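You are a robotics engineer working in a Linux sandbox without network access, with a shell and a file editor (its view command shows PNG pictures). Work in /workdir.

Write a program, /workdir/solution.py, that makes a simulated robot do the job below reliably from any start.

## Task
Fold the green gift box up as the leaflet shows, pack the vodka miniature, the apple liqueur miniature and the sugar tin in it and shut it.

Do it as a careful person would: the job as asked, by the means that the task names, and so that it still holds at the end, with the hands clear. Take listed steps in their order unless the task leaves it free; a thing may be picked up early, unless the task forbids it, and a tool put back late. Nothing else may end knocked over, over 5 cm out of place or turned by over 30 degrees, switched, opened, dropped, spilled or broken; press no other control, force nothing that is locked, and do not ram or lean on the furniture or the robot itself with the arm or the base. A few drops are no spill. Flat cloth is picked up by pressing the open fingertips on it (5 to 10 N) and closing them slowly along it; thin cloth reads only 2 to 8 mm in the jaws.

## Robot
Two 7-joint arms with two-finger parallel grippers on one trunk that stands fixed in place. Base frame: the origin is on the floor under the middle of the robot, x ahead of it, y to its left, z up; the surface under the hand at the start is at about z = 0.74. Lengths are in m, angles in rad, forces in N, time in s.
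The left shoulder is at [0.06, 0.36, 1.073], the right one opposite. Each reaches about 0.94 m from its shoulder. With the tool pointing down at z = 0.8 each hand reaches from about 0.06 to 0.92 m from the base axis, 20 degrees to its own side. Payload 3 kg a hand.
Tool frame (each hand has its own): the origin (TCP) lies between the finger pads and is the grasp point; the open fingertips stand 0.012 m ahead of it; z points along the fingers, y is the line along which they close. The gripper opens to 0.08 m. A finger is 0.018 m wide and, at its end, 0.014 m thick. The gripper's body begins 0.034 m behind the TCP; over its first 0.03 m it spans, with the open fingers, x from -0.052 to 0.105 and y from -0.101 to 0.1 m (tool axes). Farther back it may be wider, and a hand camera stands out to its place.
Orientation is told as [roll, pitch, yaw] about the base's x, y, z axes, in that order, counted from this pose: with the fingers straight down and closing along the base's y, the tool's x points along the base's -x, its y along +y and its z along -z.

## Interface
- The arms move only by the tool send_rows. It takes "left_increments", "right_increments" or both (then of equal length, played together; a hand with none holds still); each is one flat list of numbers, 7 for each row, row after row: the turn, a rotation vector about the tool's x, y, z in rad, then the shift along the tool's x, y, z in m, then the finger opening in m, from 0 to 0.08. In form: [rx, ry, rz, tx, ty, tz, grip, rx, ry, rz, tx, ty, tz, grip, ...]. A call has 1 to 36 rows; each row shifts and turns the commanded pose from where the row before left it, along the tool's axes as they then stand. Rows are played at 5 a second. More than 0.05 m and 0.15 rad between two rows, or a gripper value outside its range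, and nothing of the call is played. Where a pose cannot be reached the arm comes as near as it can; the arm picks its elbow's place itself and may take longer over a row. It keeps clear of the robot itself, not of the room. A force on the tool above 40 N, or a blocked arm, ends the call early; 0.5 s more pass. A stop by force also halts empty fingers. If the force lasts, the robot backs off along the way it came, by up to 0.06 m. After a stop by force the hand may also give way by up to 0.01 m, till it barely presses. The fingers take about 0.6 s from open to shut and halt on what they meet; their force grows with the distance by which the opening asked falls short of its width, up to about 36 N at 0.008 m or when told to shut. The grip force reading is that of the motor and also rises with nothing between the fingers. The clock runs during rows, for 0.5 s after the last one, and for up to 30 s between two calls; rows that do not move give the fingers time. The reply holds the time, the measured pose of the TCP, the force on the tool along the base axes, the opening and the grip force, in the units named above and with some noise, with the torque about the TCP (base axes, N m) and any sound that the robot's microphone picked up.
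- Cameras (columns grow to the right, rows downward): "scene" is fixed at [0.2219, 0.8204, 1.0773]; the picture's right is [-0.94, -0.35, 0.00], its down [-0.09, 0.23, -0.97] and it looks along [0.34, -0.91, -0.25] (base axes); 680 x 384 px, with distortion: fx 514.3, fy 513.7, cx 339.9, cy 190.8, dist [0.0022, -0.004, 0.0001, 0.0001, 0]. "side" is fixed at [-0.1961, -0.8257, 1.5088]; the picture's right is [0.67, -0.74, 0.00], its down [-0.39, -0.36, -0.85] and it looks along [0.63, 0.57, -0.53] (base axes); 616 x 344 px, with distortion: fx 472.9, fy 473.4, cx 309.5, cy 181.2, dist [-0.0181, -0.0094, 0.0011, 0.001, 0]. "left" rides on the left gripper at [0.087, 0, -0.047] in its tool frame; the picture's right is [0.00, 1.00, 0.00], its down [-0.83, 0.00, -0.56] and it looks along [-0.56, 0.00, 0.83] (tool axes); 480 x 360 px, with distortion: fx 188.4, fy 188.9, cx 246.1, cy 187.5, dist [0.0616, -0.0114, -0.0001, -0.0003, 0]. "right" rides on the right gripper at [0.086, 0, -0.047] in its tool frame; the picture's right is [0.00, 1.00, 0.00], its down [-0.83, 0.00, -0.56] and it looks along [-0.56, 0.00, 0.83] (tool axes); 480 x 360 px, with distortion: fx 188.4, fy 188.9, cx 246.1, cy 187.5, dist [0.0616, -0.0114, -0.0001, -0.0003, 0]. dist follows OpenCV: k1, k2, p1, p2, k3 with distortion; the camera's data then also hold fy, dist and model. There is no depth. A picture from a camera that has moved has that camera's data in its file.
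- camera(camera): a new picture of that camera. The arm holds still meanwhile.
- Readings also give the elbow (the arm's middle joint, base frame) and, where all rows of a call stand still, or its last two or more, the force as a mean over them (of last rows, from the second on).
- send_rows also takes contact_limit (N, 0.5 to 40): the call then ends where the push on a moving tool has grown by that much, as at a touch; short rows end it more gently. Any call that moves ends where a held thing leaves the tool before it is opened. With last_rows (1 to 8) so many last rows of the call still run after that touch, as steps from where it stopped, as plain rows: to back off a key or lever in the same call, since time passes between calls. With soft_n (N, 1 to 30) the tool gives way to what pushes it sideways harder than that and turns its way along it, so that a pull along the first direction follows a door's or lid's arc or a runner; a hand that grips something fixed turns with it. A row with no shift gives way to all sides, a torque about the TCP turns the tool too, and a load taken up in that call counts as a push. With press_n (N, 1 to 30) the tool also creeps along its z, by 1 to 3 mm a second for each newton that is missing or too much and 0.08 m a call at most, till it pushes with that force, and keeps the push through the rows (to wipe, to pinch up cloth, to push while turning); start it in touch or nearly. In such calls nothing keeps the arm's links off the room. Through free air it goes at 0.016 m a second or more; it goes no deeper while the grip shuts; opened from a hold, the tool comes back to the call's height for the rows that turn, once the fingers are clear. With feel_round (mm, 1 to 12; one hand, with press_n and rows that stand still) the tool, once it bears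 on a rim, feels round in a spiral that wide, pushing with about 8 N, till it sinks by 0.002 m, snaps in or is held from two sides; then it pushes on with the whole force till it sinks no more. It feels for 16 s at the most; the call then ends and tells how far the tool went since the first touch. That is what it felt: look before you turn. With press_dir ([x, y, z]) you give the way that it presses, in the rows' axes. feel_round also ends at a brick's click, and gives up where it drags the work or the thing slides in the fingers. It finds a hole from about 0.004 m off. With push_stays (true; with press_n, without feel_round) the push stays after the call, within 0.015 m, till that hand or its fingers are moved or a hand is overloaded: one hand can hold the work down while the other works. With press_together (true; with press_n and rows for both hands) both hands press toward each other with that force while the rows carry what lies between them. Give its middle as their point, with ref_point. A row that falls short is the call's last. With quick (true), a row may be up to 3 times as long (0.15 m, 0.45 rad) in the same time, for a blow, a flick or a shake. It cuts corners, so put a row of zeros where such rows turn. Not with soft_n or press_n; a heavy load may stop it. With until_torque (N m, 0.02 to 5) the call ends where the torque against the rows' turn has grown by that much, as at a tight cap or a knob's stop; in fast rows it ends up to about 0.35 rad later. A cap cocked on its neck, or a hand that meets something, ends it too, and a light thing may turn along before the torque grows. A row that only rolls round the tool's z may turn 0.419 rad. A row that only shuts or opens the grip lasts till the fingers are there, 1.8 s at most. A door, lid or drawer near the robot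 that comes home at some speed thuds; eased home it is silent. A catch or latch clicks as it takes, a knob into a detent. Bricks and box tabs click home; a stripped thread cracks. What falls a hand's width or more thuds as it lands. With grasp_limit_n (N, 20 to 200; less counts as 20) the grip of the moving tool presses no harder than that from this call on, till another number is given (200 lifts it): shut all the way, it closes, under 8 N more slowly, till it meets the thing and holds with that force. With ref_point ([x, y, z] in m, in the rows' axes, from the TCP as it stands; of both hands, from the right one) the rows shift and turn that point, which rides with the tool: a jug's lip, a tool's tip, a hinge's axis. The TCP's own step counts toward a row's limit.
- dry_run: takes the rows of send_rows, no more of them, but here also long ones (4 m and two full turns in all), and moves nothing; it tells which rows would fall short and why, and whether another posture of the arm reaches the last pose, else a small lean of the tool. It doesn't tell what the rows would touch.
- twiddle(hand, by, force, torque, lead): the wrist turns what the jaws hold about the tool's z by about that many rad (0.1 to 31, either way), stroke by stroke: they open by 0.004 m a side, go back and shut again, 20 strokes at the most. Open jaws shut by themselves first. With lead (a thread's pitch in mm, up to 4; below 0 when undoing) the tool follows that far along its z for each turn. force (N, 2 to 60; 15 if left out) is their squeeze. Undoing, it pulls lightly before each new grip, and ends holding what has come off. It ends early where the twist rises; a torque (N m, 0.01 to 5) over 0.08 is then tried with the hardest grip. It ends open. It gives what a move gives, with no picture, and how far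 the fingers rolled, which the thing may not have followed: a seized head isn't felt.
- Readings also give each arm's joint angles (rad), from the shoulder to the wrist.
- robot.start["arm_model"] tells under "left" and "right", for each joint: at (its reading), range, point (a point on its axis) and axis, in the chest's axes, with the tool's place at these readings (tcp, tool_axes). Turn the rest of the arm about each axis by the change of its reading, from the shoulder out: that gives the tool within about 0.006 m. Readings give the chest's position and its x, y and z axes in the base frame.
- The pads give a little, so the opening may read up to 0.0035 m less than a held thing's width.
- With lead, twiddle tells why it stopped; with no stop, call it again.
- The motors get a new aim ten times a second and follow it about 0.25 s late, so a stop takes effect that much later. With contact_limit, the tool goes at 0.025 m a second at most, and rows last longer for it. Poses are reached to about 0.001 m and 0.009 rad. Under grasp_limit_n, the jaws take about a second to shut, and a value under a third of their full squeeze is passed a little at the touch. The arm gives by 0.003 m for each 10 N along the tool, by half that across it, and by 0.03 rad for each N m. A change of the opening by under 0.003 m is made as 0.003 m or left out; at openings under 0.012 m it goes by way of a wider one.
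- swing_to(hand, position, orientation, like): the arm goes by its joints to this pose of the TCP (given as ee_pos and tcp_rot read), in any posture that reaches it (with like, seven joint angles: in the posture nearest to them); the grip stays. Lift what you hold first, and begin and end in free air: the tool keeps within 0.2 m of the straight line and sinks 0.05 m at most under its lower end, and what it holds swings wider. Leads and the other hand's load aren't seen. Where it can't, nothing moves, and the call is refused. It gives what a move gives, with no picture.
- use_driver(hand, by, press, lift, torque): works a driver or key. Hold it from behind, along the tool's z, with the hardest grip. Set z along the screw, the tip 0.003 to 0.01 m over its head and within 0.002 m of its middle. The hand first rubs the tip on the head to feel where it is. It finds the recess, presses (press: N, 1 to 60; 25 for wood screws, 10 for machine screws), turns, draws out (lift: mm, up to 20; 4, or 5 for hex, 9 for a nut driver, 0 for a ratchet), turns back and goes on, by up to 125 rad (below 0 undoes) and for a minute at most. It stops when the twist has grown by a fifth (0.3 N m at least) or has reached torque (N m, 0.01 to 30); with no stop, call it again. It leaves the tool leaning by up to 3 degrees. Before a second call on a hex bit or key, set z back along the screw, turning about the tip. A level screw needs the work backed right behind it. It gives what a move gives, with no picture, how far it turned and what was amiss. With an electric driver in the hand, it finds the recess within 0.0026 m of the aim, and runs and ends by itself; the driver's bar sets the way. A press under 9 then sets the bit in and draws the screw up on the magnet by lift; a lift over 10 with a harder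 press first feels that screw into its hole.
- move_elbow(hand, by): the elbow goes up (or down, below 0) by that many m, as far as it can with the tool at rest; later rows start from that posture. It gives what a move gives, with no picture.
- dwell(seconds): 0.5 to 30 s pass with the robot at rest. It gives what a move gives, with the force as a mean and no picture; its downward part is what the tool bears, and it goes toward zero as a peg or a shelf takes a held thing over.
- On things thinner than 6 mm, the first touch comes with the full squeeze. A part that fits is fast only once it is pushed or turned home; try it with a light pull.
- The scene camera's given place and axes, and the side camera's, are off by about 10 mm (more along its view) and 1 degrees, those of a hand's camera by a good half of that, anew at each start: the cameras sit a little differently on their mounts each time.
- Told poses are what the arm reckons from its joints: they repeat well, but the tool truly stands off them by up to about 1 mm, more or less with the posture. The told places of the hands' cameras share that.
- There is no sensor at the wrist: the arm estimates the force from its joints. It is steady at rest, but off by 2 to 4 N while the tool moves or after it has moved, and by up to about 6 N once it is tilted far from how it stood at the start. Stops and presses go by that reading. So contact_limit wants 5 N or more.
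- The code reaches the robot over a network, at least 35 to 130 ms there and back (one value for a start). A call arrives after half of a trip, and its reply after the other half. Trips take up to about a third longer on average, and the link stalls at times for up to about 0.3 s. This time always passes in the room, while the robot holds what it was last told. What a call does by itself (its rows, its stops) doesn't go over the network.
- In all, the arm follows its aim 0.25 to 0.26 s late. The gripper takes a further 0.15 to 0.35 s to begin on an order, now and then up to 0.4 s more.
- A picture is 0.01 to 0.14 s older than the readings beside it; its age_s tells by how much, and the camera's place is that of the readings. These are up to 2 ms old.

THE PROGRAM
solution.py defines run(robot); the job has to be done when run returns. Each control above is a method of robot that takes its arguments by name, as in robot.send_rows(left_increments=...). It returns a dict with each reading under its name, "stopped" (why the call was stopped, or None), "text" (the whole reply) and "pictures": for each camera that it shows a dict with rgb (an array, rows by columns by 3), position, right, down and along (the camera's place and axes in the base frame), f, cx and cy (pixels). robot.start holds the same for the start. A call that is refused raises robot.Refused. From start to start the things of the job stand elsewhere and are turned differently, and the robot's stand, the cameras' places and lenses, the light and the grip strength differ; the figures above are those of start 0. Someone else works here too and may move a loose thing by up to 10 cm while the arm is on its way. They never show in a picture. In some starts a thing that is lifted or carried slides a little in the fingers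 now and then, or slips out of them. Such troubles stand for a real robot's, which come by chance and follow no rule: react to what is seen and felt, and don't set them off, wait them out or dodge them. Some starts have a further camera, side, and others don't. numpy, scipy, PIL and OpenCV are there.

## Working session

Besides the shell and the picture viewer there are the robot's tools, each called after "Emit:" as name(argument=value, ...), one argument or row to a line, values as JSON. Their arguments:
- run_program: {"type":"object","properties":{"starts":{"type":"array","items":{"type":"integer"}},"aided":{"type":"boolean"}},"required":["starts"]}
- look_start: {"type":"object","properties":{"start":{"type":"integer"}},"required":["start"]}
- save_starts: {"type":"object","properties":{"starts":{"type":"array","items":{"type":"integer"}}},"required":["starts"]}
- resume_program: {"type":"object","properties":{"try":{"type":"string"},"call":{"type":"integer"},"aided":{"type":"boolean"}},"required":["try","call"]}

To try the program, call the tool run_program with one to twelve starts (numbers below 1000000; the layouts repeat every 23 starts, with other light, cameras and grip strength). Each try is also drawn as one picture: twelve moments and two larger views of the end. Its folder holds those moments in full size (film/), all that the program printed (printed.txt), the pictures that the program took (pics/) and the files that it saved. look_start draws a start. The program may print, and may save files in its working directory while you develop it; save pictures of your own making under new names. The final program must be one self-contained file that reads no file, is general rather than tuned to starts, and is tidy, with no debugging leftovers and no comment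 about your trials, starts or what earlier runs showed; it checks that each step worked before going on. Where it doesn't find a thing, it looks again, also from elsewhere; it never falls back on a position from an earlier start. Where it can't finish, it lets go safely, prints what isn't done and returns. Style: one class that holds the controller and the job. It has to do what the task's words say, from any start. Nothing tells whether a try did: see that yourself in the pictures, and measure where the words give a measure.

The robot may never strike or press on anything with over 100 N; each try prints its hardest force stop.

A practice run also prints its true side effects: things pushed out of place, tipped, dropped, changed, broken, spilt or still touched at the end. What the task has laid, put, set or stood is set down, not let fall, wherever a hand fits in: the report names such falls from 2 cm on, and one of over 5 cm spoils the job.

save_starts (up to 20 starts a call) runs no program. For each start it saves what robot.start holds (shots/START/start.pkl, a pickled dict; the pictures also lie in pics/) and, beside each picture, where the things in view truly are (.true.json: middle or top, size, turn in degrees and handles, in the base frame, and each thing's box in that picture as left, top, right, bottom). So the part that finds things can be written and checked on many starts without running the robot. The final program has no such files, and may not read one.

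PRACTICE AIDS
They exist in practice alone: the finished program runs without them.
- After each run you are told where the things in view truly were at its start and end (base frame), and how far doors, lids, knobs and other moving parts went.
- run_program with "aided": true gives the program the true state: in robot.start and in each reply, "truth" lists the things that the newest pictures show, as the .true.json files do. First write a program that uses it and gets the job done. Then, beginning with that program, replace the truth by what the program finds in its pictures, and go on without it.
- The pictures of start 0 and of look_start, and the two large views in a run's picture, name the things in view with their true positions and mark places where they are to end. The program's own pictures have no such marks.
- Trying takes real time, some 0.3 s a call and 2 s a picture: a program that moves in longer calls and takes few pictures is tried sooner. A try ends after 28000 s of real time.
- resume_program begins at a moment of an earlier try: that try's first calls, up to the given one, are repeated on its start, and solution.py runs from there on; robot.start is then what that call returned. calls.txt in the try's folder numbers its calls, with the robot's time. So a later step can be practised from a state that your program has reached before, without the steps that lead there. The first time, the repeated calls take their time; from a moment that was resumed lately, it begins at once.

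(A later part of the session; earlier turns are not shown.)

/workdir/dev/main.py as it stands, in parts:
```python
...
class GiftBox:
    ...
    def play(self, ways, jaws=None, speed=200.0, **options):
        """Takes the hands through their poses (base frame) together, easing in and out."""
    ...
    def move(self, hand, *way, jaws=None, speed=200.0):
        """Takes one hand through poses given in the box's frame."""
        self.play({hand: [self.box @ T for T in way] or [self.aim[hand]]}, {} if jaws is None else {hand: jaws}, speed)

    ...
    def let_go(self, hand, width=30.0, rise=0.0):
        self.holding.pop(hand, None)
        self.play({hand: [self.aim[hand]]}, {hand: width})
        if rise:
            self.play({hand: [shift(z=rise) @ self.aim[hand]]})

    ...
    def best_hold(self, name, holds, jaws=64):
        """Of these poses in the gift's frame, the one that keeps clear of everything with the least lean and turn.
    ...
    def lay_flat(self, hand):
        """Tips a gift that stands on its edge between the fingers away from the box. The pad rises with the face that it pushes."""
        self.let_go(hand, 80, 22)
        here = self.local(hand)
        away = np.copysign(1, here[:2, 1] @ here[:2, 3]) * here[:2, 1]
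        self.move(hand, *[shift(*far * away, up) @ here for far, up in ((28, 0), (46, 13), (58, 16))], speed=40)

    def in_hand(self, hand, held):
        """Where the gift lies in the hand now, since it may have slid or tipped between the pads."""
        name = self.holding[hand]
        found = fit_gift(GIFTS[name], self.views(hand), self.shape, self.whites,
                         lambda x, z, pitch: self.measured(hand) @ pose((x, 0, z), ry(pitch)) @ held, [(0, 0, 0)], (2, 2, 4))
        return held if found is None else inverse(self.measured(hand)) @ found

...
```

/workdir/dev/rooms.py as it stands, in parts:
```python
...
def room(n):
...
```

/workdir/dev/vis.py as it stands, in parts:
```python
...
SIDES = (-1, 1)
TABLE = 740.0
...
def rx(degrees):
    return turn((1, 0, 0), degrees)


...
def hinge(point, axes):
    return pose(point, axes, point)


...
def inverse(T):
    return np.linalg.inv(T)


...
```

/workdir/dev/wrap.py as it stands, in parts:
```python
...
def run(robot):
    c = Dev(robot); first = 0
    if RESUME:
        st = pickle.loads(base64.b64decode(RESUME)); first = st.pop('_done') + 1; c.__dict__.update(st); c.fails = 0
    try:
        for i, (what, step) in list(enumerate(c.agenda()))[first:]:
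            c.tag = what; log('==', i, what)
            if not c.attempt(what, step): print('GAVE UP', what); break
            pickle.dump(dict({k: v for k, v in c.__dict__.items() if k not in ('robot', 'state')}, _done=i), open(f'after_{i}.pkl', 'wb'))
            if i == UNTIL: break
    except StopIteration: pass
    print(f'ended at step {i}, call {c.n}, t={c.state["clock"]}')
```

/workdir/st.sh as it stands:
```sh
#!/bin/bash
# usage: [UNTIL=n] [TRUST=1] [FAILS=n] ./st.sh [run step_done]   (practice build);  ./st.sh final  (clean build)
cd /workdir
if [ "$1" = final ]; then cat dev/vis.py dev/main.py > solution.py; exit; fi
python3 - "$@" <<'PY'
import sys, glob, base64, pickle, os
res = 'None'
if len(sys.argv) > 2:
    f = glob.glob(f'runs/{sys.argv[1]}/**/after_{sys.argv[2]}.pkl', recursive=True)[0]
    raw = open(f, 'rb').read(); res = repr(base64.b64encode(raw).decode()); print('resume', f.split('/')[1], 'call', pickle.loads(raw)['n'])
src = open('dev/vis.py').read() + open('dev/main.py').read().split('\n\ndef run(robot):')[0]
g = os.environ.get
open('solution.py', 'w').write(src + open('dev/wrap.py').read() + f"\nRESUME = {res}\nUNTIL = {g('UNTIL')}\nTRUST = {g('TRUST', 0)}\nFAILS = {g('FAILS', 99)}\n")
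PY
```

```bash
cd /workdir; sed -n 520,800p dev/main.py
```

```text
        self.pinch('left', 'back ear')
        self.move('left', *[ear_grip(a, np.interp(a - start, (0, 25), (ear, 65))) for a in steps(start + 5, end, 6)], speed=90)
        self.leave_front(1)
        self.shape.update({'back': 88, 'left back ear': 65})
        for _ in range(3):
            self.look('back')
            if self.angle('back') > 86.5:
                return
            end += min(89 - self.angle('back'), 10)
            self.move('left', ear_grip(end, 65), speed=40)
        raise Trouble('the back wall does not stand upright')

    def roll_side(self, side):
        """Rolls a side up and over its ears."""
        def finger(x, z, width, lean, back=0.0):
            return pose((side * x, 0, z), ry(side * lean) @ ALONG, (0, side * (width / 2 + back), 12))

        def push(wall, top):
            x, z = on_inner_wall(wall, top, 43)
            return finger(max(x, on_inner_wall(wall, top, 61)[0]), z, 44, 12, 14)

        def shove(x):
            return finger(x, 44, -80, 40)

        hand = hand_of(side)
        if self.angle(hand + ' wall') < 38:
            self.come_in(side, finger(245, 42, 44, 12, 14), jaws=44)
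            self.move(hand, *[push(*a) for a in ((20, 2), (30, 2), (42, 4), (55, 6), (70, 10), (84, 15), (88, 25), (90, 35), (90, 45))], speed=65)
            tops = steps(50, 80, 5)
        else:  # a side that has sprung back stays curled, so the outer finger has to lead
            self.come_in(side, shove(210), jaws=80)
            self.move(hand, shove(106), speed=50)
            tops = steps(65, 80, 5)
        self.shape.update({hand + ' wall': 50, hand + ' top': 50, hand + ' inner': 55})
        points = [on_inner_wall(90, top, 29 + (top - 45) / 5) for top in tops]
        self.move(hand, *[finger(x, z, 109 - x, np.interp(top, (55, 80), (12, 0))) for top, (x, z) in zip(tops, points)],
                  jaws=[109 - x for x, _ in points], speed=20)
        self.latch_side(side)
        self.seat_side(side)

    def latch_side(self, side):
        """Squeezes and rocks a rolled side. Leaning outward lifts its tabs off the floor, leaning inward drives them into their slots."""
        hand, squeeze = hand_of(side), partial(astride, side)
        self.move(hand, shift(x=-side * 4) @ squeeze(-9), jaws=30, speed=60)
        self.move(hand, jaws=0)
        for _ in range(8):
            self.move(hand, squeeze(-9), squeeze(1))
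            if self.width(hand) < 9.6:
                break
        for _ in range(4):
            self.move(hand, squeeze(-14))
            if self.clicks < 2:
                self.move(hand, jaws=15)
                self.move(hand, squeeze(-10, 29), speed=20)
            if self.clicks >= 2:
                return
            self.move(hand, squeeze(-5))
            self.move(hand, jaws=0)
        raise Trouble(f'the tabs of the {hand} side did not click in')

    def seat_side(self, side):
        """Presses the palm on a latched side, harder each time, until it has sunk home or bears a firm push."""
        hand = hand_of(side)
        self.move(hand, jaws=15)
        self.move(hand, astride(side, 0), astride(side, 0, 30), speed=20)
        proud = self.measured(hand)[2, 3]
        for depth in (7, 9, 11, 13):
            self.move(hand, astride(side, 0, proud - TABLE - depth), speed=15)
            if self.measured(hand)[2, 3] < proud - 1.4 or self.state[hand + '_ft_force'][2] > 23:
                break
        self.move(hand, astride(side, 0))
        self.let_go(hand, 40, 65)
        self.move(hand, shift(x=side * 60) @ astride(side, 0, 142))

    def roll_right_side(self):
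        self.raise_back('right wall', 'right top', 'right inner')
        self.hold_front(1, 70)
        self.look()
        self.hold_back()
        self.roll_side(1)
        self.move('left', *[hinge((-100, 61.6, 0), rz(a)) @ self.local('left') for a in (7, 15)], speed=90)
        self.let_go('left', 20)
        self.move('left', pose((-108, -3, 85), ALONG), pose((-150, -3, 125), ALONG))

    def roll_left_side(self):
        self.watch('left back ear', 'left wall', 'left top', 'left inner')
        self.hold_front(1, 70)
        self.look()
        self.start_side(-1)
        self.roll_side(-1)
        self.leave_front(1)

    def close_side(self, hand, roll):
        """A side is closed for good once both its tabs have been heard to click."""
        if self.clicks < 2:
            roll()
        fixed = {f'{hand} {crease}': 90 for crease in ('wall', 'top', 'inner', 'back ear', 'front ear')}
        self.shape.update({'left back ear': 86, **fixed})
        self.loose = [name for name in self.loose if name not in fixed]

    # ------------------------------------------------------------------ packing

    def card(self):
        poses = placed(self.shape)[RIM_PANEL]
        return np.einsum('nij,nj->ni', poses[:, :3, :2], RIM_POINT) + poses[:, :3, 3]

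    def best_hold(self, name, holds, jaws=64):
        """Of these poses in the gift's frame, the one that keeps clear of everything with the least lean and turn.
        Returns by how much it fails to, the hand and the pose."""
        def rating(hold):
            way = [shift(z=z) @ self.gifts[name] @ hold for z in (0, 35, 70, 160, 310)]
            return max(max(3 * (6 - clearance(T, jaws, obstacles)), strain(hand, T)) for T in way), 6 * np.hypot(*hold[2, :2]) + way[0][0, 0]

        others = [moved(T, GIFTS[other].form.solid) for other, T in self.gifts.items() if other != name]
        obstacles = np.concatenate([self.card(), moved(self.leaflet, TENT), *others])
        hand = 'left' if self.gifts[name][1, 3] > self.shape['y'] else 'right'
        best = min(holds, key=rating)
        return rating(best)[0], hand, best

    def come_over(self, name, holds, jaws=64):
        """Brings a hand high above a gift and the other one out of its way. Returns that hand and its pose on the gift."""
        fault, hand, hold = self.best_hold(name, holds, jaws)
        if fault > 20:
            raise Trouble(f'there is no room for a hand at the {name}')
        idle = 1 if hand == 'left' else -1
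        self.fly(hand_of(idle), pose((500, self.shape['y'] - idle * 420, 0), rz(60 * idle) @ DOWN))
        self.fly(hand, self.gifts[name] @ hold)
        return hand, hold

    def pick(self, name, leaning=False):
        """Takes a gift off the table. Returns the hand and the gift's pose in it."""
        hand, grip = self.come_over(name, grips_on(name, leaning))
        for height in (180, 70, 45, 110, 70):
            expected, target = self.gifts[name], self.gifts[name] @ grip
            above = shift(z=height) @ target
            self.play({hand: [raised(above, self.aim[hand][2, 3]), above]}, {hand: 80})
            seen = self.spot(name, self.views(hand))
            grip = min(grip, hinge(grip[:3, 3], rz(180)) @ grip, key=lambda other: apart(target, self.gifts[name] @ other, 50))
            if apart(target, self.gifts[name] @ grip, 50) > 35:
                raise Trouble(f'the {name} is no longer where it was')
            if seen and height < 120 and apart(expected, self.gifts[name], 50) < 8:
                break
        else:
            raise Trouble(f'the {name} is not clearly seen')
        self.play({hand: [shift(z=z) @ self.gifts[name] @ grip for z in (35, 0)]}, {hand: 64}, speed=80)
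        try:
            self.pinch(hand, name, GIFTS[name].form.width)
        except Trouble:
            if 15 < self.width(hand) < 25:
                self.lay_flat(hand)
            raise
        self.play({hand: [shift(z=35) @ self.aim[hand]]})
        return hand, inverse(grip)

    def lay_flat(self, hand):
        """Tips a gift that stands on its edge between the fingers away from the box. The pad rises with the face that it pushes."""
        self.let_go(hand, 80, 22)
        here = self.local(hand)
        away = np.copysign(1, here[:2, 1] @ here[:2, 3]) * here[:2, 1]
        self.move(hand, *[shift(*far * away, up) @ here for far, up in ((28, 0), (46, 13), (58, 16))], speed=40)

    def in_hand(self, hand, held):
        """Where the gift lies in the hand now, since it may have slid or tipped between the pads."""
        name = self.holding[hand]
        found = fit_gift(GIFTS[name], self.views(hand), self.shape, self.whites,
                         lambda x, z, pitch: self.measured(hand) @ pose((x, 0, z), ry(pitch)) @ held, [(0, 0, 0)], (2, 2, 4))
        return held if found is None else inverse(self.measured(hand)) @ found

    def set_down(self, hand, held, place, axes, lowest):
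        """Lowers the gift until it touches down with its middle over a place, lets go and rises."""
        form = GIFTS[self.holding[hand]].form
        bottom = moved(pose((0, 0, 0), axes) @ held, form.solid)[:, 2].min()
        down = raised(pose(place - (*(axes @ held[:3, 3])[:2], bottom), axes), lowest)
        self.play({hand: [raised(down, self.aim[hand][2, 3]), shift(z=26) @ down]})
        self.check_grip(hand, form.width)
        self.touch_down(hand, down)
        self.let_go(hand, self.width(hand) + 9)
        out = self.aim[hand] @ shift(z=-30)
        self.play({hand: [out, shift(z=70) @ out]})

    def draw_out(self, name):
        """Slides a gift that lies too near the box for any grip off to the side, under the corner of a fingertip.
        Where not even that fits, the box makes way."""
        top = GIFTS[name].form.solid[:, 2].max()
        presses = [pose((0, 0, 0), rz(yaw)) @ pose((6, -6 * s, top - 3.5), outward(1, 20) @ rx(4 * s), (9, 14 * s, 12))
                   for s in SIDES for yaw in range(0, 360, 10)]
        x = self.in_box(name)[:, 0].mean()
        if self.best_hold(name, presses, 0)[0] > 20 and 105 < abs(x) < 215:
            self.slide_box(x - np.copysign(235, x))
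        else:
            hand, press = self.come_over(name, presses, 0)
            start = inverse(self.box) @ self.gifts[name] @ press
            self.move(hand, shift(z=35) @ start, jaws=0)
            self.touch_down(hand, self.box @ start)
            self.move(hand, shift(x=np.sign(start[0, 3]) * 235 - start[0, 3]) @ self.local(hand), speed=50)
        self.seek(name)

    def slide_box(self, by):
        """Slides the box along its length, by the side that goes ahead."""
        side = int(np.sign(by))
        hand = hand_of(side)
        self.come_in(side, astride(side, 0, 130), jaws=50)
        self.look()
        self.move(hand, astride(side, 0, 90), astride(side, 0, 50), speed=80)
        self.pinch(hand, f'{hand} side', 10)
        self.move(hand, shift(x=by) @ self.local(hand), speed=60)
        self.shape['x'], self.shape['y'], _ = moved(self.box, (by, 0, 0))
        self.slid += by
        self.let_go(hand, 50, 80)
        self.look()

    def put_aside(self, name, keep_off, distance):
        """Lays a gift on the nearest free part of the table that is this far from some points."""
        hand, held = self.pick(name, leaning=True)
        spots = moved(self.table, [(x, y, 0) for x in range(70, 560, 10) for y in range(45, 1200, 10)])
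        others = [T[:3, 3] for other, T in self.gifts.items() if other != name]
        axes = rz(-yaw_of(self.aim[hand] @ pose((0, 0, 0), DOWN))) @ self.aim[hand][:3, :3]
        faults = [least - cKDTree(np.array(points)[:, :2]).query(spots[:, :2])[0]
                  for points, least in ((keep_off, distance), (moved(self.leaflet, TENT), 120), (others, 115))]
        wrists = [spots - 207 * T[:3, 2] - SHOULDERS[hand] for T in (self.aim[hand], axes, DOWN)]
        faults += [np.abs(np.hypot(*wrist.T[:2]) - 510) - 170 for wrist in wrists]
        spot = spots[np.argmin(20 * np.max(faults, axis=0, initial=0) + np.linalg.norm(spots - self.gifts[name][:3, 3], axis=1))]
        self.play({hand: [pose((*spot[:2], self.aim[hand][2, 3]), self.aim[hand][:3, :3])]})
        self.set_down(hand, self.in_hand(hand, held), spot, axes, TABLE + inverse(held)[2, 3])
        self.play({hand: [pose(spot + (0, 0, 125), DOWN)]})
        if not self.spot(name, self.views(hand)):
            raise Trouble(f'the {name} is not where it was laid')

    def in_box(self, name):
        return moved(inverse(self.box) @ self.gifts[name], GIFTS[name].form.solid)

    def packed(self, name):
        return (np.abs(self.in_box(name)[:, :2]) < (102, 68)).all()

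    def free_slot(self, name):
        """Which of the three places side by side in the box the other gifts leave most free."""
        x, y, _ = np.concatenate([self.in_box(other) for other in GIFTS if other != name]).T
        return min(GIFTS[name].slots, key=lambda slot: np.sum((np.abs(x - 50 * slot) < 23) & (np.abs(y) < 60)))

    def pack(self, name):
        self.seek(name)
        self.look()
        if not self.packed(name):
            self.put_in(name)
        if self.slid:
            self.slide_box(-self.slid)

    def put_in(self, name):
        if self.best_hold(name, grips_on(name, True))[0] > 10:
            self.draw_out(name)
        if self.best_hold(name, grips_on(name, False))[0] > 0:
            self.put_aside(name, self.card(), 135)
        hand, held = self.pick(name)
        slot, here = self.free_slot(name), self.local(hand)
        out = np.sign(here[0, 3]) * 275
        detour = [pose((out, here[1, 3], here[2, 3]), here[:3, :3]), pose((out, 0, here[2, 3]), here[:3, :3])]
        self.move(hand, *detour, pose((out, -15, here[2, 3]), ALONG), pose((0.8 * out, -15, 108), ALONG))
        self.look()
        held, axes = self.in_hand(hand, held), self.box[:3, :3] @ ry(-12 * slot) @ ALONG
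        self.set_down(hand, held, moved(self.box, (50 * slot, 3 * abs(slot), 4)), axes, TABLE + (26 if slot else 36))
        self.move(hand, pose((50 * slot, -15, 150), ALONG), jaws=80)
        if not self.spot(name, self.views(hand), 3) or not self.packed(name):
            raise Trouble(f'the {name} is not seen in the box')

    # ------------------------------------------------------------------ shutting

    def tuck_grip(self, side, out=0.0, **angles):
        return self.panel('tuck', **angles) @ pose((side * 30, 286 + out, 1.5), rx(-90) @ outward(side))

    def hold_tuck(self, side):
        hand = hand_of(side)
        self.come_in(side, self.tuck_grip(side, 75), jaws=50)
        if self.look() > 12:
            raise Trouble('the box is no longer where it was')
        self.move(hand, self.tuck_grip(side, 50), self.tuck_grip(side))
        self.pinch(hand, 'tuck flap')

    def overbend_wing(self, side, target):
        def at(angle):
            return fingertips_on(self.panel(hand + ' wing', **{hand + ' wing': angle}) @ shift(side * 128, 192), axes)
```

```bash
cd /workdir; python3 - <<'PY'
s = open('dev/main.py').read()
a = s.index('    def lay_flat(self, hand):'); b = s.index('    def in_hand(self')
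s = s[:a] + '''    def lay_flat(self, hand, name):
        """Takes a gift that stands on its edge between the fingers by its top, and tips it past its balance where there is more room."""
        self.let_go(hand, 40, 24)
        self.move(hand, jaws=0)
        upright = self.aim[hand]
        ways = [[upright @ hinge((0, 11 * s, upright[2, 3] - TABLE), rx(a * s)) for a in (12, 24, 36)] for s in SIDES]
        self.play({hand: min(ways, key=lambda way: self.best_hold(name, [inverse(self.gifts[name]) @ way[-1]], 40)[0])}, speed=80)
        self.let_go(hand, 40)

''' + s[b:]
s = s.replace("self.lay_flat(hand)\n", "self.lay_flat(hand, name)\n")
open('dev/main.py', 'w').write(s)
PY
grep -n "def hinge" -A4 dev/vis.py; grep -n "^GIFTS" -B32 -A8 dev/vis.py; sed -n 880,935p dev/main.py
FAILS=3 ./st.sh fake39977 7 && sed -i 's/c.__dict__.update(st); c.fails = 0/c.__dict__.update(st); c.fails = 0; c.jaws = {h: min(c.width(h), 79.0) for h in HANDS}/' solution.py
```

```text
49:def hinge(point, axes):
50-    return pose(point, axes, point)
51-
52-
53-def shift(x=0.0, y=0.0, z=0.0):
469-def tinted(view, white, hues, saturation):
470-    hue, strength, value = cv2.split(cv2.cvtColor(cv2.GaussianBlur(view['rgb'], (0, 0), 0.7) / np.float32(white), cv2.COLOR_RGB2HSV))
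471-    return (hue > hues[0]) & (hue < hues[1]) & (strength > saturation) & (value * strength * white.mean() > 14)
472-
473-
474-SHEET = pose((0, 0, 0), rz(-90) @ rx(70))
475-
476-
477-def find_leaflet(views, shape, whites):
478-    """The leaflet's frame, from its nine green drawings: the origin in the middle of its front foot, x toward its back."""
479-    rows = ((54, 52), (146, 28), (236, 42))
480-    drawings = [moved(SHEET @ shift(u, v), at_height(both([(half, -30), (half, 30)]), 0)) for u in (-137, 0, 137) for v, half in rows]
481-    masks = []
482-    for view in views:
483-        card = silhouette(view['green'].shape, [project(view, eye_of(view, shape), moved(placed(shape)[0], o)) for o in outlines_of(shape)])
484-        masks.append(tinted(view, whites[view['name']], (100, 170), 0.13) & (cv2.dilate(card, np.ones((7, 7))) == 0))
485-    return on_table(*search(views, shape, drawings, masks, range(640, 1000, 25), range(-40, 41, 8), 0.3))
486-
487-
488-def prism(outline, low, high):
489-    return np.r_[at_height(outline, low), at_height(outline, high)]
490-
491-
492-Form = namedtuple('Form', 'body labels caps solid yaws width grips')
493-Gift = namedtuple('Gift', 'form hues saturation slots')
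494-FLASK = prism(both([(21, -48), (21, 17), (16, 24), (7, 31)]), 1.5, 18.5)
495-DRUM = prism(23.5 * polar(np.arange(0, 360, 20)).T, 0, 19)
496-BOTTLE = Form(body=FLASK, labels=[at_height(both([(18, -37), (18, 8.5)]), 20)], caps=[prism(both([(7, 34), (7, 48)]), 4, 16)],
497-              solid=prism(both([(7, -48), (21, -48), (21, -26), (21, -4), (21, 17), (8, 48)]), 0, 20),
498-              yaws=range(0, 360, 45), width=41.6, grips=[pose((0, -6, 18), rz(yaw) @ DOWN) for yaw in (90, -90)])
499-TIN = Form(body=DRUM, labels=[], caps=[], solid=DRUM, yaws=[0], width=45.2, grips=[pose((0, 0, 23), rz(yaw) @ DOWN) for yaw in range(0, 360, 15)])
500-GOLD = (25, 55), 0.32
501:GIFTS = {'vodka miniature': Gift(BOTTLE, (190, 235), 0.3, (-1, 1, 0)),
502-         'apple liqueur miniature': Gift(BOTTLE, (70, 112), 0.33, (1, -1, 0)),
503-         'sugar tin': Gift(TIN, *GOLD, (0, -1, 1))}
504-
505-
506-def glare_in(view, white, colour):
507-    """The pale spots inside the patches of a colour, where glass or tin mirrors the light."""
508-    patches = cv2.findContours(cv2.morphologyEx(np.uint8(colour), cv2.MORPH_CLOSE, np.ones((7, 7))), cv2.RETR_EXTERNAL, cv2.CHAIN_APPROX_SIMPLE)[0]
509-    return (silhouette(colour.shape, [cv2.convexHull(patch)[:, 0] for patch in patches]) > 0) & (view['rgb'].sum(-1) > 0.85 * white.sum())
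        self.wait(5)
        self.play({'right': [shift(z=50) @ self.aim['right']]})
        self.leave_wall()

    def shut_lid(self):
        self.watch('lid', 'tuck')
        if self.angle('lid') < 66:
            if self.angle('lid') > 20:
                self.open_lid()
            self.crease('tuck', 42, 60, self.overbend_tuck, ['lid'])
            self.tuck_in()
            self.shape.update({'back': 91, 'lid': 89, 'tuck': 90})
            self.watch('lid', 'tuck')
        if self.angle('lid') < 66:
            raise Trouble('the tuck flap did not go in')
        self.move('right', shift(z=70) @ self.on_lid(80, 6, 0, 92), self.on_lid(self.angle('lid') - 6, 6, 0, 92), jaws=0)
        self.move('right', self.on_lid(182.5 - self.angle('back'), 6, 0, 92), speed=20)
        self.wait(5)
        self.play({'right': [shift(z=120) @ self.aim['right']]})
        self.wait(5)
        self.watch('lid')
        if self.angle('back') + self.angle('lid') < 175:
            raise Trouble('the lid does not stay shut')

    # ------------------------------------------------------------------ the job

    def agenda(self):
        return [('find the things', self.survey), ('lay the blank out', self.lay_out),
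                ('raise the front wall', self.raise_front), ('raise the back wall', self.raise_back),
                *[(f'fold the {hand_of(side)} ears in', partial(self.fold_ears, side)) for side in SIDES],
                ('close the right side', partial(self.close_side, 'right', self.roll_right_side)),
                ('close the left side', partial(self.close_side, 'left', self.roll_left_side)),
                *[(f'pack the {name}', partial(self.pack, name)) for name in GIFTS],
                *[(f'bend the {hand_of(side)} wing', partial(self.fold_wing, side)) for side in (1, -1)], ('shut the lid', self.shut_lid)]

    def attempt(self, what, step):
        self.clicks = self.setbacks = 0
        while self.setbacks < 6:
            try:
                step()
                return True
            except (Trouble, ValueError, cv2.error) as trouble:
                print(f'Could not {what}: {trouble}')
                self.setbacks += 1
                self.back_off()
        return False

    def run(self):
        todo = self.agenda()
        while todo and self.attempt(*todo[0]):
            todo.pop(0)
        print('Not done: ' + '; '.join(what for what, _ in todo) if todo else 'The box is folded, packed and shut.')


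def run(robot):
    GiftBox(robot).run()
resume fake39977 call 67
```

Emit:
resume_program(
  try="106_start39977",
  call=371,
  aided=true,
)

```text
start 39977: the program ran to its end; ended at 1200 s after 257 calls; force stops 0; side effects: none; picture: runs/109_start39977/film.png
truly, at the start (base frame, m): green gift box middle [0.383, -0.113, 0.741], turned -93.0 degrees; vodka miniature middle [0.303, -0.418, 0.75], turned 75.0 degrees; green gift box inside top [0.387, -0.114, 0.743], turned -93.0 degrees; apple liqueur miniature middle [0.514, -0.389, 0.75], turned 63.0 degrees; sugar tin middle [0.583, 0.087, 0.749], turned -23.0 degrees; green gift box left lid wing middle [0.573, -0.007, 0.741], turned to 0.0 degrees (shut 90.0, open 0.0); green gift box tuck flap middle [0.655, -0.126, 0.741], turned to -0.0 degrees (shut 90.0, open 0.0); green gift box lid middle [0.567, -0.122, 0.741], turned to -0.0 degrees (shut 90.0, open 0.0); green gift box left back ear middle [0.48, 0.01, 0.741], turned to 0.0 degrees (shut 90.0, open 0.0); gift box leaflet middle [0.817, -0.247, 0.873], turned -93.0 degrees; green gift box right inner wall middle [0.373, -0.317, 0.741], turned to 0.0 degrees (shut 90.0, open 0.0); green gift box back wall middle [0.476, -0.118, 0.741], turned to -0.0 degrees (shut 90.0, open 0.0); green gift box right wall top middle [0.375, -0.283, 0.741], turned to 0.0 degrees (shut 90.0, open 0.0); green gift box right outer wall middle [0.376, -0.248, 0.741], turned to 0.0 degrees (shut 90.0, open 0.0); green gift box right lid wing middle [0.563, -0.237, 0.741], turned to 0.0 degrees (shut 90.0, open 0.0); green gift box right front ear middle [0.285, -0.236, 0.741], turned to -0.0 degrees (shut 90.0, open 0.0)
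truly, at the end (base frame, m): green gift box middle [0.468, 0.064, 0.741], turned -85.0 degrees; vodka miniature middle [0.462, 0.115, 0.753], turned -84.0 degrees; apple liqueur miniature middle [0.471, 0.018, 0.753], turned 95.0 degrees; green gift box left wall top middle [0.459, 0.164, 0.805], turned to 87.6 degrees (shut 90.0, open 0.0); green gift box left outer wall middle [0.458, 0.167, 0.773], turned to 89.6 degrees (shut 90.0, open 0.0); green gift box left inner wall middle [0.459, 0.16, 0.774], turned to 91.7 degrees (shut 90.0, open 0.0); green gift box lid middle [0.468, 0.064, 0.802], turned to 91.1 degrees (shut 90.0, open 0.0); green gift box right wall top middle [0.477, -0.035, 0.805], turned to 87.1 degrees (shut 90.0, open 0.0); green gift box front wall middle [0.406, 0.059, 0.773], turned to 89.3 degrees (shut 90.0, open 0.0); green gift box back wall middle [0.529, 0.07, 0.773], turned to 91.1 degrees (shut 90.0, open 0.0); green gift box right outer wall middle [0.478, -0.039, 0.773], turned to 89.6 degrees (shut 90.0, open 0.0); green gift box right lid wing middle [0.477, -0.027, 0.779], turned to 90.6 degrees (shut 90.0, open 0.0); green gift box right inner wall middle [0.477, -0.032, 0.774], turned to 92.3 degrees (shut 90.0, open 0.0); gift box leaflet middle [0.817, -0.247, 0.873], turned -93.0 degrees
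truly, parts that move: green gift box left lid wing turns from 90 (shut) to 0 (open) degrees: 0 at the start, 0 to 152.9 on the way, 90.4 at the end; green gift box tuck flap turns from 90 (shut) to 0 (open) degrees: -0 at the start, -0.8 to 109.9 on the way, 88.5 at the end; green gift box lid turns from 90 (shut) to 0 (open) degrees: -0 at the start, -4.1 to 91.1 on the way, 91.1 at the end; green gift box left back ear turns from 90 (shut) to 0 (open) degrees: 0 at the start, 0 to 89.5 on the way, 89.5 at the end; green gift box right inner wall turns from 90 (shut) to 0 (open) degrees: 0 at the start, 0 to 92.3 on the way, 92.3 at the end; green gift box back wall turns from 90 (shut) to 0 (open) degrees: -0 at the start, -0 to 91.2 on the way, 91.1 at the end; green gift box right wall top turns from 90 (shut) to 0 (open) degrees: 0 at the start, 0 to 88.9 on the way, 87.1 at the end; green gift box right outer wall turns from 90 (shut) to 0 (open) degrees: 0 at the start, 0 to 89.8 on the way, 89.6 at the end
Could not pack the vodka miniature: the vodka miniature is not between the fingers
  (call 111)
ended at step 13, call 324, t=1199.8
```

```bash
cd /workdir; cp dev/solution_v11.py solution.py; sed -n 22,110p runs/109_start39977/log.txt | cut -c1-150
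```

```text
#93 come_over/fly/swing l [-416.   71.  330.] w=79.4 F=[-1  0  0] r [406. -65. 380.] w=79.7 F=[ 2 -1  0] 
#94 come_over/fly/swing l [-416.   72.  330.] w=79.4 F=[ 1  0 -1] r [238.  -4. 330.] w=79.7 F=[0 0 1] 
#95 pack/put_in/pick l [-416.   72.  330.] w=79.4 F=[ 0 -1 -1] r [238.  -4. 198.] w=79.7 F=[ 1 -1  2] 
#96 SPOT vodka (array([483.4, -54.6]), -76) (array([459., -56., 761.]), -170.0, 90)
#97 pack/put_in/pick l [-416.   72.  330.] w=79.4 F=[0 0 0] r [236.   5.  88.] w=79.7 F=[ 0 -1  1] 
#98 SPOT vodka (array([486.9, -59.8]), -78) (array([459., -56., 761.]), -170.0, 90)
#99 pack/put_in/pick l [-416.   72.  330.] w=79.4 F=[-1  0  0] r [242.   8.  63.] w=79.7 F=[0 0 1] 
#100 SPOT vodka (array([488.4, -54. ]), -73) (array([459., -56., 761.]), -170.0, 90)
#101 pack/put_in/pick l [-416.   72.  330.] w=79.4 F=[-1 -1  0] r [236.  10. 128.] w=79.7 F=[ 1 -1  0] 
#102 SPOT vodka (array([485. , -59.6]), -76) (array([459., -56., 761.]), -170.0, 90)
#103 pack/put_in/pick l [-416.   72.  330.] w=79.4 F=[ 0  0 -2] r [241.   6.  88.] w=79.7 F=[ 0 -1  0] 
#104 SPOT vodka (array([486.6, -56.6]), -74) (array([459., -56., 761.]), -170.0, 90)
#105 pack/put_in/pick l [-416.   72.  330.] w=79.4 F=[-1  1 -1] r [239.   8.  17.] w=63.8 F=[ 0 -1  0] 
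#106 put_in/pick/pinch l [-416.   72.  330.] w=79.4 F=[-1  1 -1] r [239.   8.  17.] w=19.9 F=[ 0 -1  0] 
#107 pick/lay_flat/let_go l [-416.   72.  330.] w=79.4 F=[-1  1 -1] r [239.   8.  17.] w=40.1 F=[ 1 -1  0] 
#108 pick/lay_flat/let_go l [-416.   72.  330.] w=79.4 F=[-1  1 -1] r [238.   8.  42.] w=40.1 F=[ 1 -1  0] 
#109 put_in/pick/lay_flat l [-416.   72.  330.] w=79.4 F=[-1  1 -1] r [238.   8.  42.] w=19.2 F=[ 0 -1  0] 
#110 put_in/pick/lay_flat l [-416.   72.  330.] w=79.4 F=[-1 -1  1] r [264.  14.  40.] w=19.2 F=[ 0 -2  2] 
#111 pick/lay_flat/let_go l [-416.   72.  330.] w=79.4 F=[-1  1  0] r [264.  13.  40.] w=40.3 F=[ 0 -2  0] 
#112 back_off/back_off l [-416.   72.  330.] w=79.4 F=[0 1 0] r [299.  21. 150.] w=40.3 F=[-1 -2  0] 
#113 seek/overview/fly l [-416.   72.  330.] w=79.4 F=[ 0  0 -1] r [298.  21. 330.] w=40.3 F=[-1 -1  2] 
#114 overview/fly/swing l [-416.   72.  330.] w=79.4 F=[0 0 1] r [369. -12. 340.] w=40.3 F=[ 0 -1  0] 
#115 overview/fly/swing l [-10.  14. 340.] w=79.4 F=[-1 -2  0] r [369. -12. 340.] w=40.3 F=[ 1 -2  0] 
#116 pack/seek/overview l [-10.  14. 340.] w=79.4 F=[-2 -2  0] r [369. -12. 340.] w=79.9 F=[ 1 -2  0] 
#118 SPOT vodka (array([473.5, -85.7]), 108) (array([471., -85., 750.]), -75.0, 180)
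#120 LOOK pack/look 0.78 0.1s d=[-0.4 -0.   0.3]
#121 come_over/fly/swing l [-416.   74.  330.] w=79.4 F=[-1 -1 -1] r [368. -12. 340.] w=79.9 F=[ 0 -1  0] 
#122 come_over/fly/swing l [-416.   74.  330.] w=79.4 F=[ 0 -1  0] r [263.   5. 330.] w=79.9 F=[ 1 -1  1] 
#123 pack/put_in/pick l [-416.   74.  330.] w=79.4 F=[ 0 -1  1] r [263.   4. 198.] w=79.9 F=[ 0 -1  3] 
#124 SPOT vodka (array([474.4, -85.1]), 104) (array([471., -85., 750.]), -75.0, 180)
#125 pack/put_in/pick l [-416.   74.  330.] w=79.4 F=[-2 -1  0] r [262.   6.  88.] w=79.9 F=[ 1 -1  0] 
#126 SPOT vodka (array([473.9, -86.1]), 105) (array([471., -85., 750.]), -75.0, 180)
#127 pack/put_in/pick l [-416.   74.  330.] w=79.4 F=[ 0 -1 -1] r [263.   6.  18.] w=64.1 F=[ 1 -1  1] 
#128 put_in/pick/pinch l [-416.   74.  330.] w=79.4 F=[ 0 -1 -1] r [263.   5.  18.] w=41.5 F=[ 1 -2  2] 
#129 pack/put_in/pick l [-416.   74.  330.] w=79.4 F=[ 0 -1 -1] r [263.   5.  53.] w=41.5 F=[ 1  0 -2] 
#130 pack/put_in l [-416.   74.  330.] w=79.4 F=[-2  0 -1] r [220. -15. 107.] w=41.5 F=[ 1 -1 -1] 
#132 LOOK pack/put_in/look 0.73 0.1s d=[1.3 0.3 0.2]
#133 HELD [ 6.  0. 18.] [ 6.5  0.  17.3] [2. 0. 0.] (array([9.5, 1. , 7.3]), 180)
#134 pack/put_in/set_down l [-416.   72.  330.] w=79.4 F=[ 0  0 -1] r [-47.   9.  53.] w=41.5 F=[ 1 -1  1] 
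#135 put_in/set_down/touch_down l [-416.   72.  330.] w=79.4 F=[0 0 0] r [-47.   9.  27.] w=41.5 F=[ 1 -2  0] 
#136 put_in/set_down/let_go l [-416.   72.  330.] w=79.4 F=[0 0 0] r [-47.   9.  27.] w=50.4 F=[ 1 -2  1] 
#137 pack/put_in/set_down l [-416.   72.  330.] w=79.4 F=[ 0 -1 -1] r [-40.   9. 126.] w=50.4 F=[ 0 -1  0] 
#138 pack/put_in l [-416.   72.  330.] w=79.4 F=[-2 -1 -1] r [-50. -16. 150.] w=79.9 F=[ 1 -1  1] 
#139 SPOT vodka (array([457. , 227.3]), 96) (array([453., 229., 753.]), -85.0, 180)
#140 pack/slide_box/come_in l [-416.   72.  330.] w=79.4 F=[-1  0  1] r [290. -10. 169.] w=79.9 F=[ 1 -1 -1] 
#141 slide_box/come_in/swing l [-416.   73.  330.] w=79.4 F=[-2 -1  0] r [290.   0. 171.] w=79.9 F=[1 0 0] 
#142 pack/slide_box/come_in l [-416.   73.  330.] w=79.4 F=[ 0 -1  0] r [ 99.   0. 130.] w=49.9 F=[ 0 -1  1] 
#144 LOOK pack/slide_box/look 0.78 0.1s d=[ 2.  -2.5 -0.2]
#145 pack/slide_box l [-419.   68.  330.] w=79.4 F=[0 0 0] r [99. -0. 50.] w=49.9 F=[1 0 1] 
#146 pack/slide_box/pinch l [-419.   68.  330.] w=79.4 F=[0 0 0] r [99. -0. 50.] w=9.6 F=[1 0 1] 
#147 pack/slide_box l [-419.   68.  330.] w=79.4 F=[-1  0 -2] r [212.   0.  50.] w=9.6 F=[ 0 -1  0] 
#148 pack/slide_box/let_go l [-532.   68.  330.] w=79.4 F=[-1  0 -2] r [99.  0. 50.] w=49.4 F=[ 0 -1  0] 
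#149 pack/slide_box/let_go l [-532.   68.  330.] w=79.4 F=[-1  1 -2] r [ 99.   0. 130.] w=49.4 F=[ 0 -1  1] 
#151 LOOK pack/slide_box/look 0.61 0.1s d=[ 1.6 -4.5 -0.1] B=89.5-3.6 rt=87.1+2.9
== 9 pack the apple liqueur miniature
#152 seek/overview/fly l [-534.   69.  330.] w=79.4 F=[ 0 -1  0] r [ 97.  -0. 330.] w=49.4 F=[ 1 -3 -1] 
#153 overview/fly/swing l [-534.   69.  330.] w=79.4 F=[ 1 -1  0] r [288. -66. 380.] w=49.4 F=[ 1 -1  0] 
#154 overview/fly/swing l [-172.  -36.  380.] w=79.4 F=[0 0 0] r [287. -65. 380.] w=49.4 F=[ 2 -2  0] 
#155 pack/seek/overview l [-172.  -35.  380.] w=79.4 F=[ 0  0 -1] r [287. -65. 380.] w=79.4 F=[ 2 -2  0] 
#157 SPOT apple (array([ 515.5, -391.7]), 61) (array([ 514., -389.,  750.]), 63.0, 0)
#159 LOOK pack/look 0.80 0.1s d=[ 0.3  0.8 -0. ] rt=87.1+2.9
#160 come_over/fly/swing l [-417.   63.  330.] w=79.4 F=[ 0 -2  1] r [293. -65. 380.] w=79.4 F=[ 2 -2  0] 
#161 come_over/fly/swing l [-417.   63.  330.] w=79.4 F=[ 0 -2  0] r [463.  24. 330.] w=79.4 F=[ 0 -2  1] 
#162 pack/put_in/pick l [-417.   63.  330.] w=79.4 F=[-2 -1 -2] r [463.  24. 198.] w=79.4 F=[ 0 -1  0] 
#163 SPOT apple (array([ 514.2, -390.9]), 63) (array([ 514., -389.,  750.]), 63.0, 0)
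#164 pack/put_in/pick l [-417.   63.  330.] w=79.4 F=[-1 -1 -1] r [462.  24.  88.] w=79.4 F=[ 0 -2  0] 
#165 SPOT apple (array([ 515.3, -391.5]), 63) (array([ 514., -389.,  750.]), 63.0, 0)
#166 pack/put_in/pick l [-417.   63.  330.] w=79.4 F=[-1 -1 -1] r [462.  24.  18.] w=63.6 F=[ 0 -1  0] 
#167 put_in/pick/pinch l [-417.   63.  330.] w=79.4 F=[-1 -1 -1] r [462.  24.  18.] w=41.5 F=[ 0 -1  0] 
#168 pack/put_in/pick l [-417.   63.  330.] w=79.4 F=[-1  0 -1] r [462.  24.  53.] w=41.5 F=[ 1 -1  0] 
#169 pack/put_in l [-417.   62.  330.] w=79.4 F=[-3 -1 -1] r [220. -15. 108.] w=41.5 F=[ 1 -2  0] 
#171 LOOK pack/put_in/look 0.58 0.2s d=[0.9 0.7 0. ] rt=87.1+2.9
#172 HELD [ 6.  0. 18.] [ 6. -0. 18.] [0. 0. 0.] (array([8.2, 1.5, 7.8]), 0)
#173 pack/put_in/set_down l [-417.   62.  330.] w=79.4 F=[0 0 0] r [45.  9. 52.] w=41.5 F=[ 1 -1  0] 
#174 put_in/set_down/touch_down l [-417.   62.  330.] w=79.4 F=[0 0 0] r [46.  9. 26.] w=41.5 F=[0 1 1] 
#175 put_in/set_down/let_go l [-417.   62.  330.] w=79.4 F=[ 0 -1  0] r [46.  9. 26.] w=50.4 F=[1 1 2] 
#176 pack/put_in/set_down l [-417.   62.  330.] w=79.4 F=[ 0 -2  0] r [ 40.   9. 125.] w=50.4 F=[1 0 0] 
#177 pack/put_in l [-417.   62.  330.] w=79.4 F=[ 0  0 -1] r [ 50. -14. 150.] w=79.9 F=[ 0 -1  1] 
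#178 SPOT apple (array([472.5,  17.3]), 94) (array([469.,  18., 753.]), 94.0, 0)
== 10 pack the sugar tin
#179 seek/overview/fly l [-417.   62.  330.] w=79.4 F=[ 0 -1  1] r [ 50. -15. 330.] w=79.9 F=[ 0 -1  0] 
#180 overview/fly/swing l [-417.   63.  330.] w=79.4 F=[-2  1  0] r [292. -66. 380.] w=79.9 F=[ 1 -1 -1] 
#181 overview/fly/swing l [-167.  -35.  380.] w=79.4 F=[-2  0  0] r [292. -66. 380.] w=79.9 F=[ 2 -2  1] 
#183 SPOT sugar (array([625.3, 319.6]), 0) (array([622., 319., 749.]), -23.0, 0)
#185 LOOK pack/look 0.78 0.1s d=[1.  0.2 0.2] rt=87.1+2.9
#186 come_over/fly/swing l [-168.  -34.  380.] w=79.4 F=[ 0 -2  0] r [421.  -1. 330.] w=79.9 F=[ 0 -1  0] 
#187 come_over/fly/swing l [-241.  179.  330.] w=79.4 F=[-1 -1 -1] r [421.  -0. 330.] w=79.9 F=[-1 -2  0] 
#188 pack/put_in/pick l [-241.  178.  203.] w=79.4 F=[ 0 -2  1] r [421.  -0. 330.] w=79.9 F=[ 0 -2  0] 
#189 SPOT sugar (array([622.2, 320.9]), 0) (array([622., 319., 749.]), -23.0, 0)
```

View /workdir/runs/109_start39977/film.png

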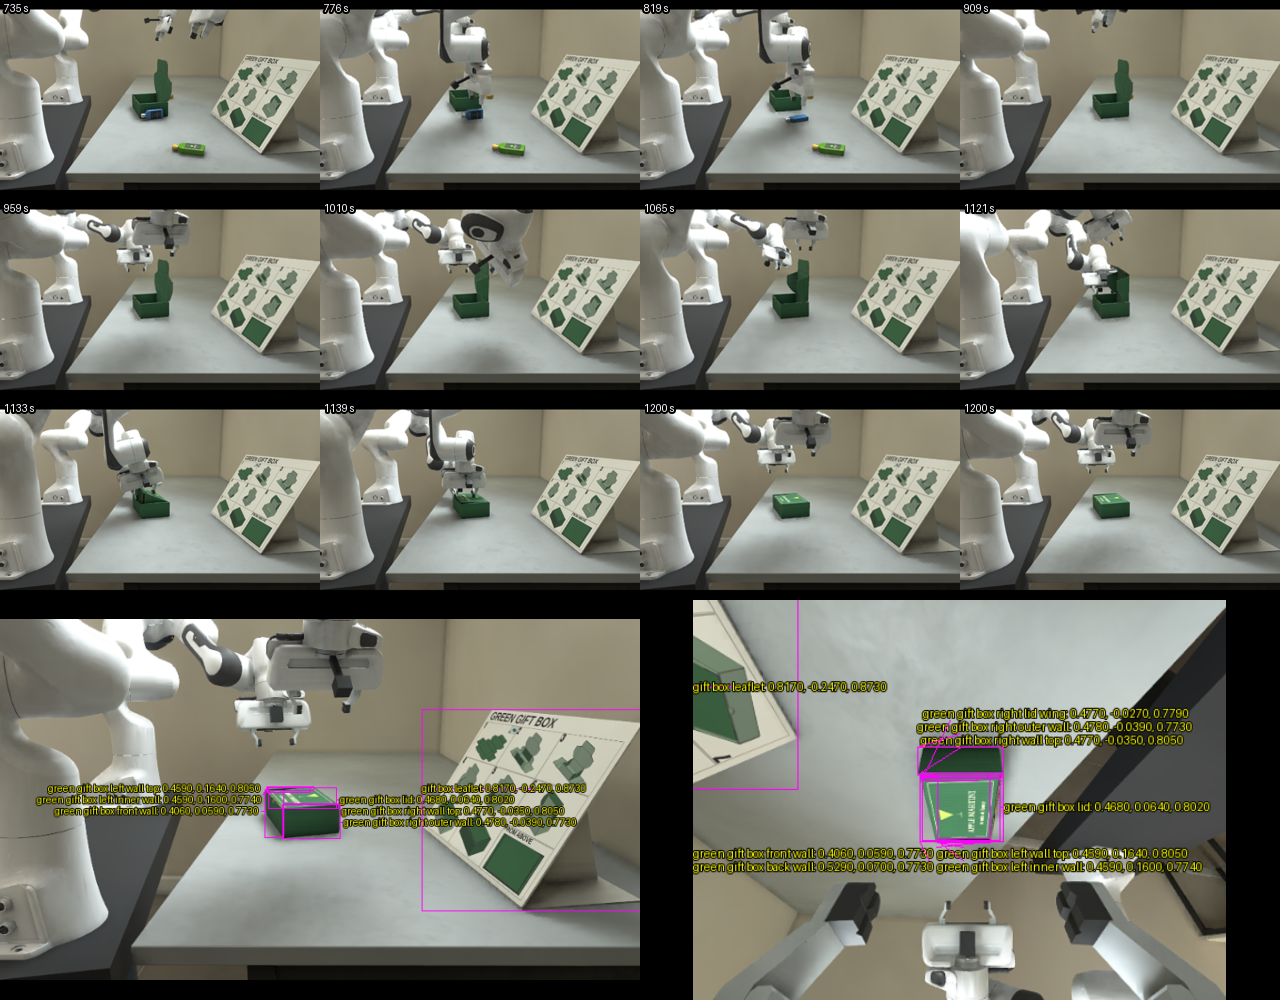

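```bash
cd /workdir; cp dev/main.py dev/main_v12.py; ./st.sh final; cp solution.py dev/solution_v12.py; md5sum solution.py; python3 -m pyflakes solution.py 2>&1 | head; python3 -c "import solution; print('ok')"; grep -nE "truth|open\(|pickle|imwrite|print\(|start ?[0-9]|trial|debug" solution.py; awk '{ if (length($0) > 160) print NR, length($0) }' solution.py; sed -n 1,30p solution.py
```

```text
313f02d41114ca345e8dc1233dff8339  solution.py
python3.13: No module named pyflakes
ok
344:            value, trial = max(((score(t), t) for t in np.r_[best + moves, best - moves]), key=lambda pair: pair[0])
345:            top, best, halved = (value, trial, halved) if value > top else (top, best, halved + 1)
1552:                print(f'Could not {what}: {trouble}')
1561:        print('Not done: ' + '; '.join(what for what, _ in todo) if todo else 'The box is folded, packed and shut.')
"""Folds the green gift box, packs the three gifts in it and shuts it.

The blank is followed as a model of hinged panels that is fitted to the pictures of the two hand cameras.
Lengths are in mm and angles in degrees, except in the calls to the robot.
"""
import re
from collections import namedtuple
from contextlib import suppress
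from functools import partial
from itertools import product

import numpy as np
import cv2
from scipy.spatial import cKDTree
from scipy.spatial.transform import Rotation

HANDS = ('left', 'right')
SIDES = (-1, 1)
TABLE = 740.0
DOWN = np.diag([-1.0, 1.0, -1.0])


# ---------------------------------------------------------------------- poses

def turn(axis, degrees):
    return cv2.Rodrigues(np.radians(degrees) * np.asarray(axis, float))[0]


def rx(degrees):
    return turn((1, 0, 0), degrees)
```

```bash
cd /workdir; md5sum solution.py dev/solution_v12.py; ls runs | tail -4
```

```text
313f02d41114ca345e8dc1233dff8339  solution.py
313f02d41114ca345e8dc1233dff8339  dev/solution_v12.py
107_start39977
108_start39977
109_start39977
fake39977
```

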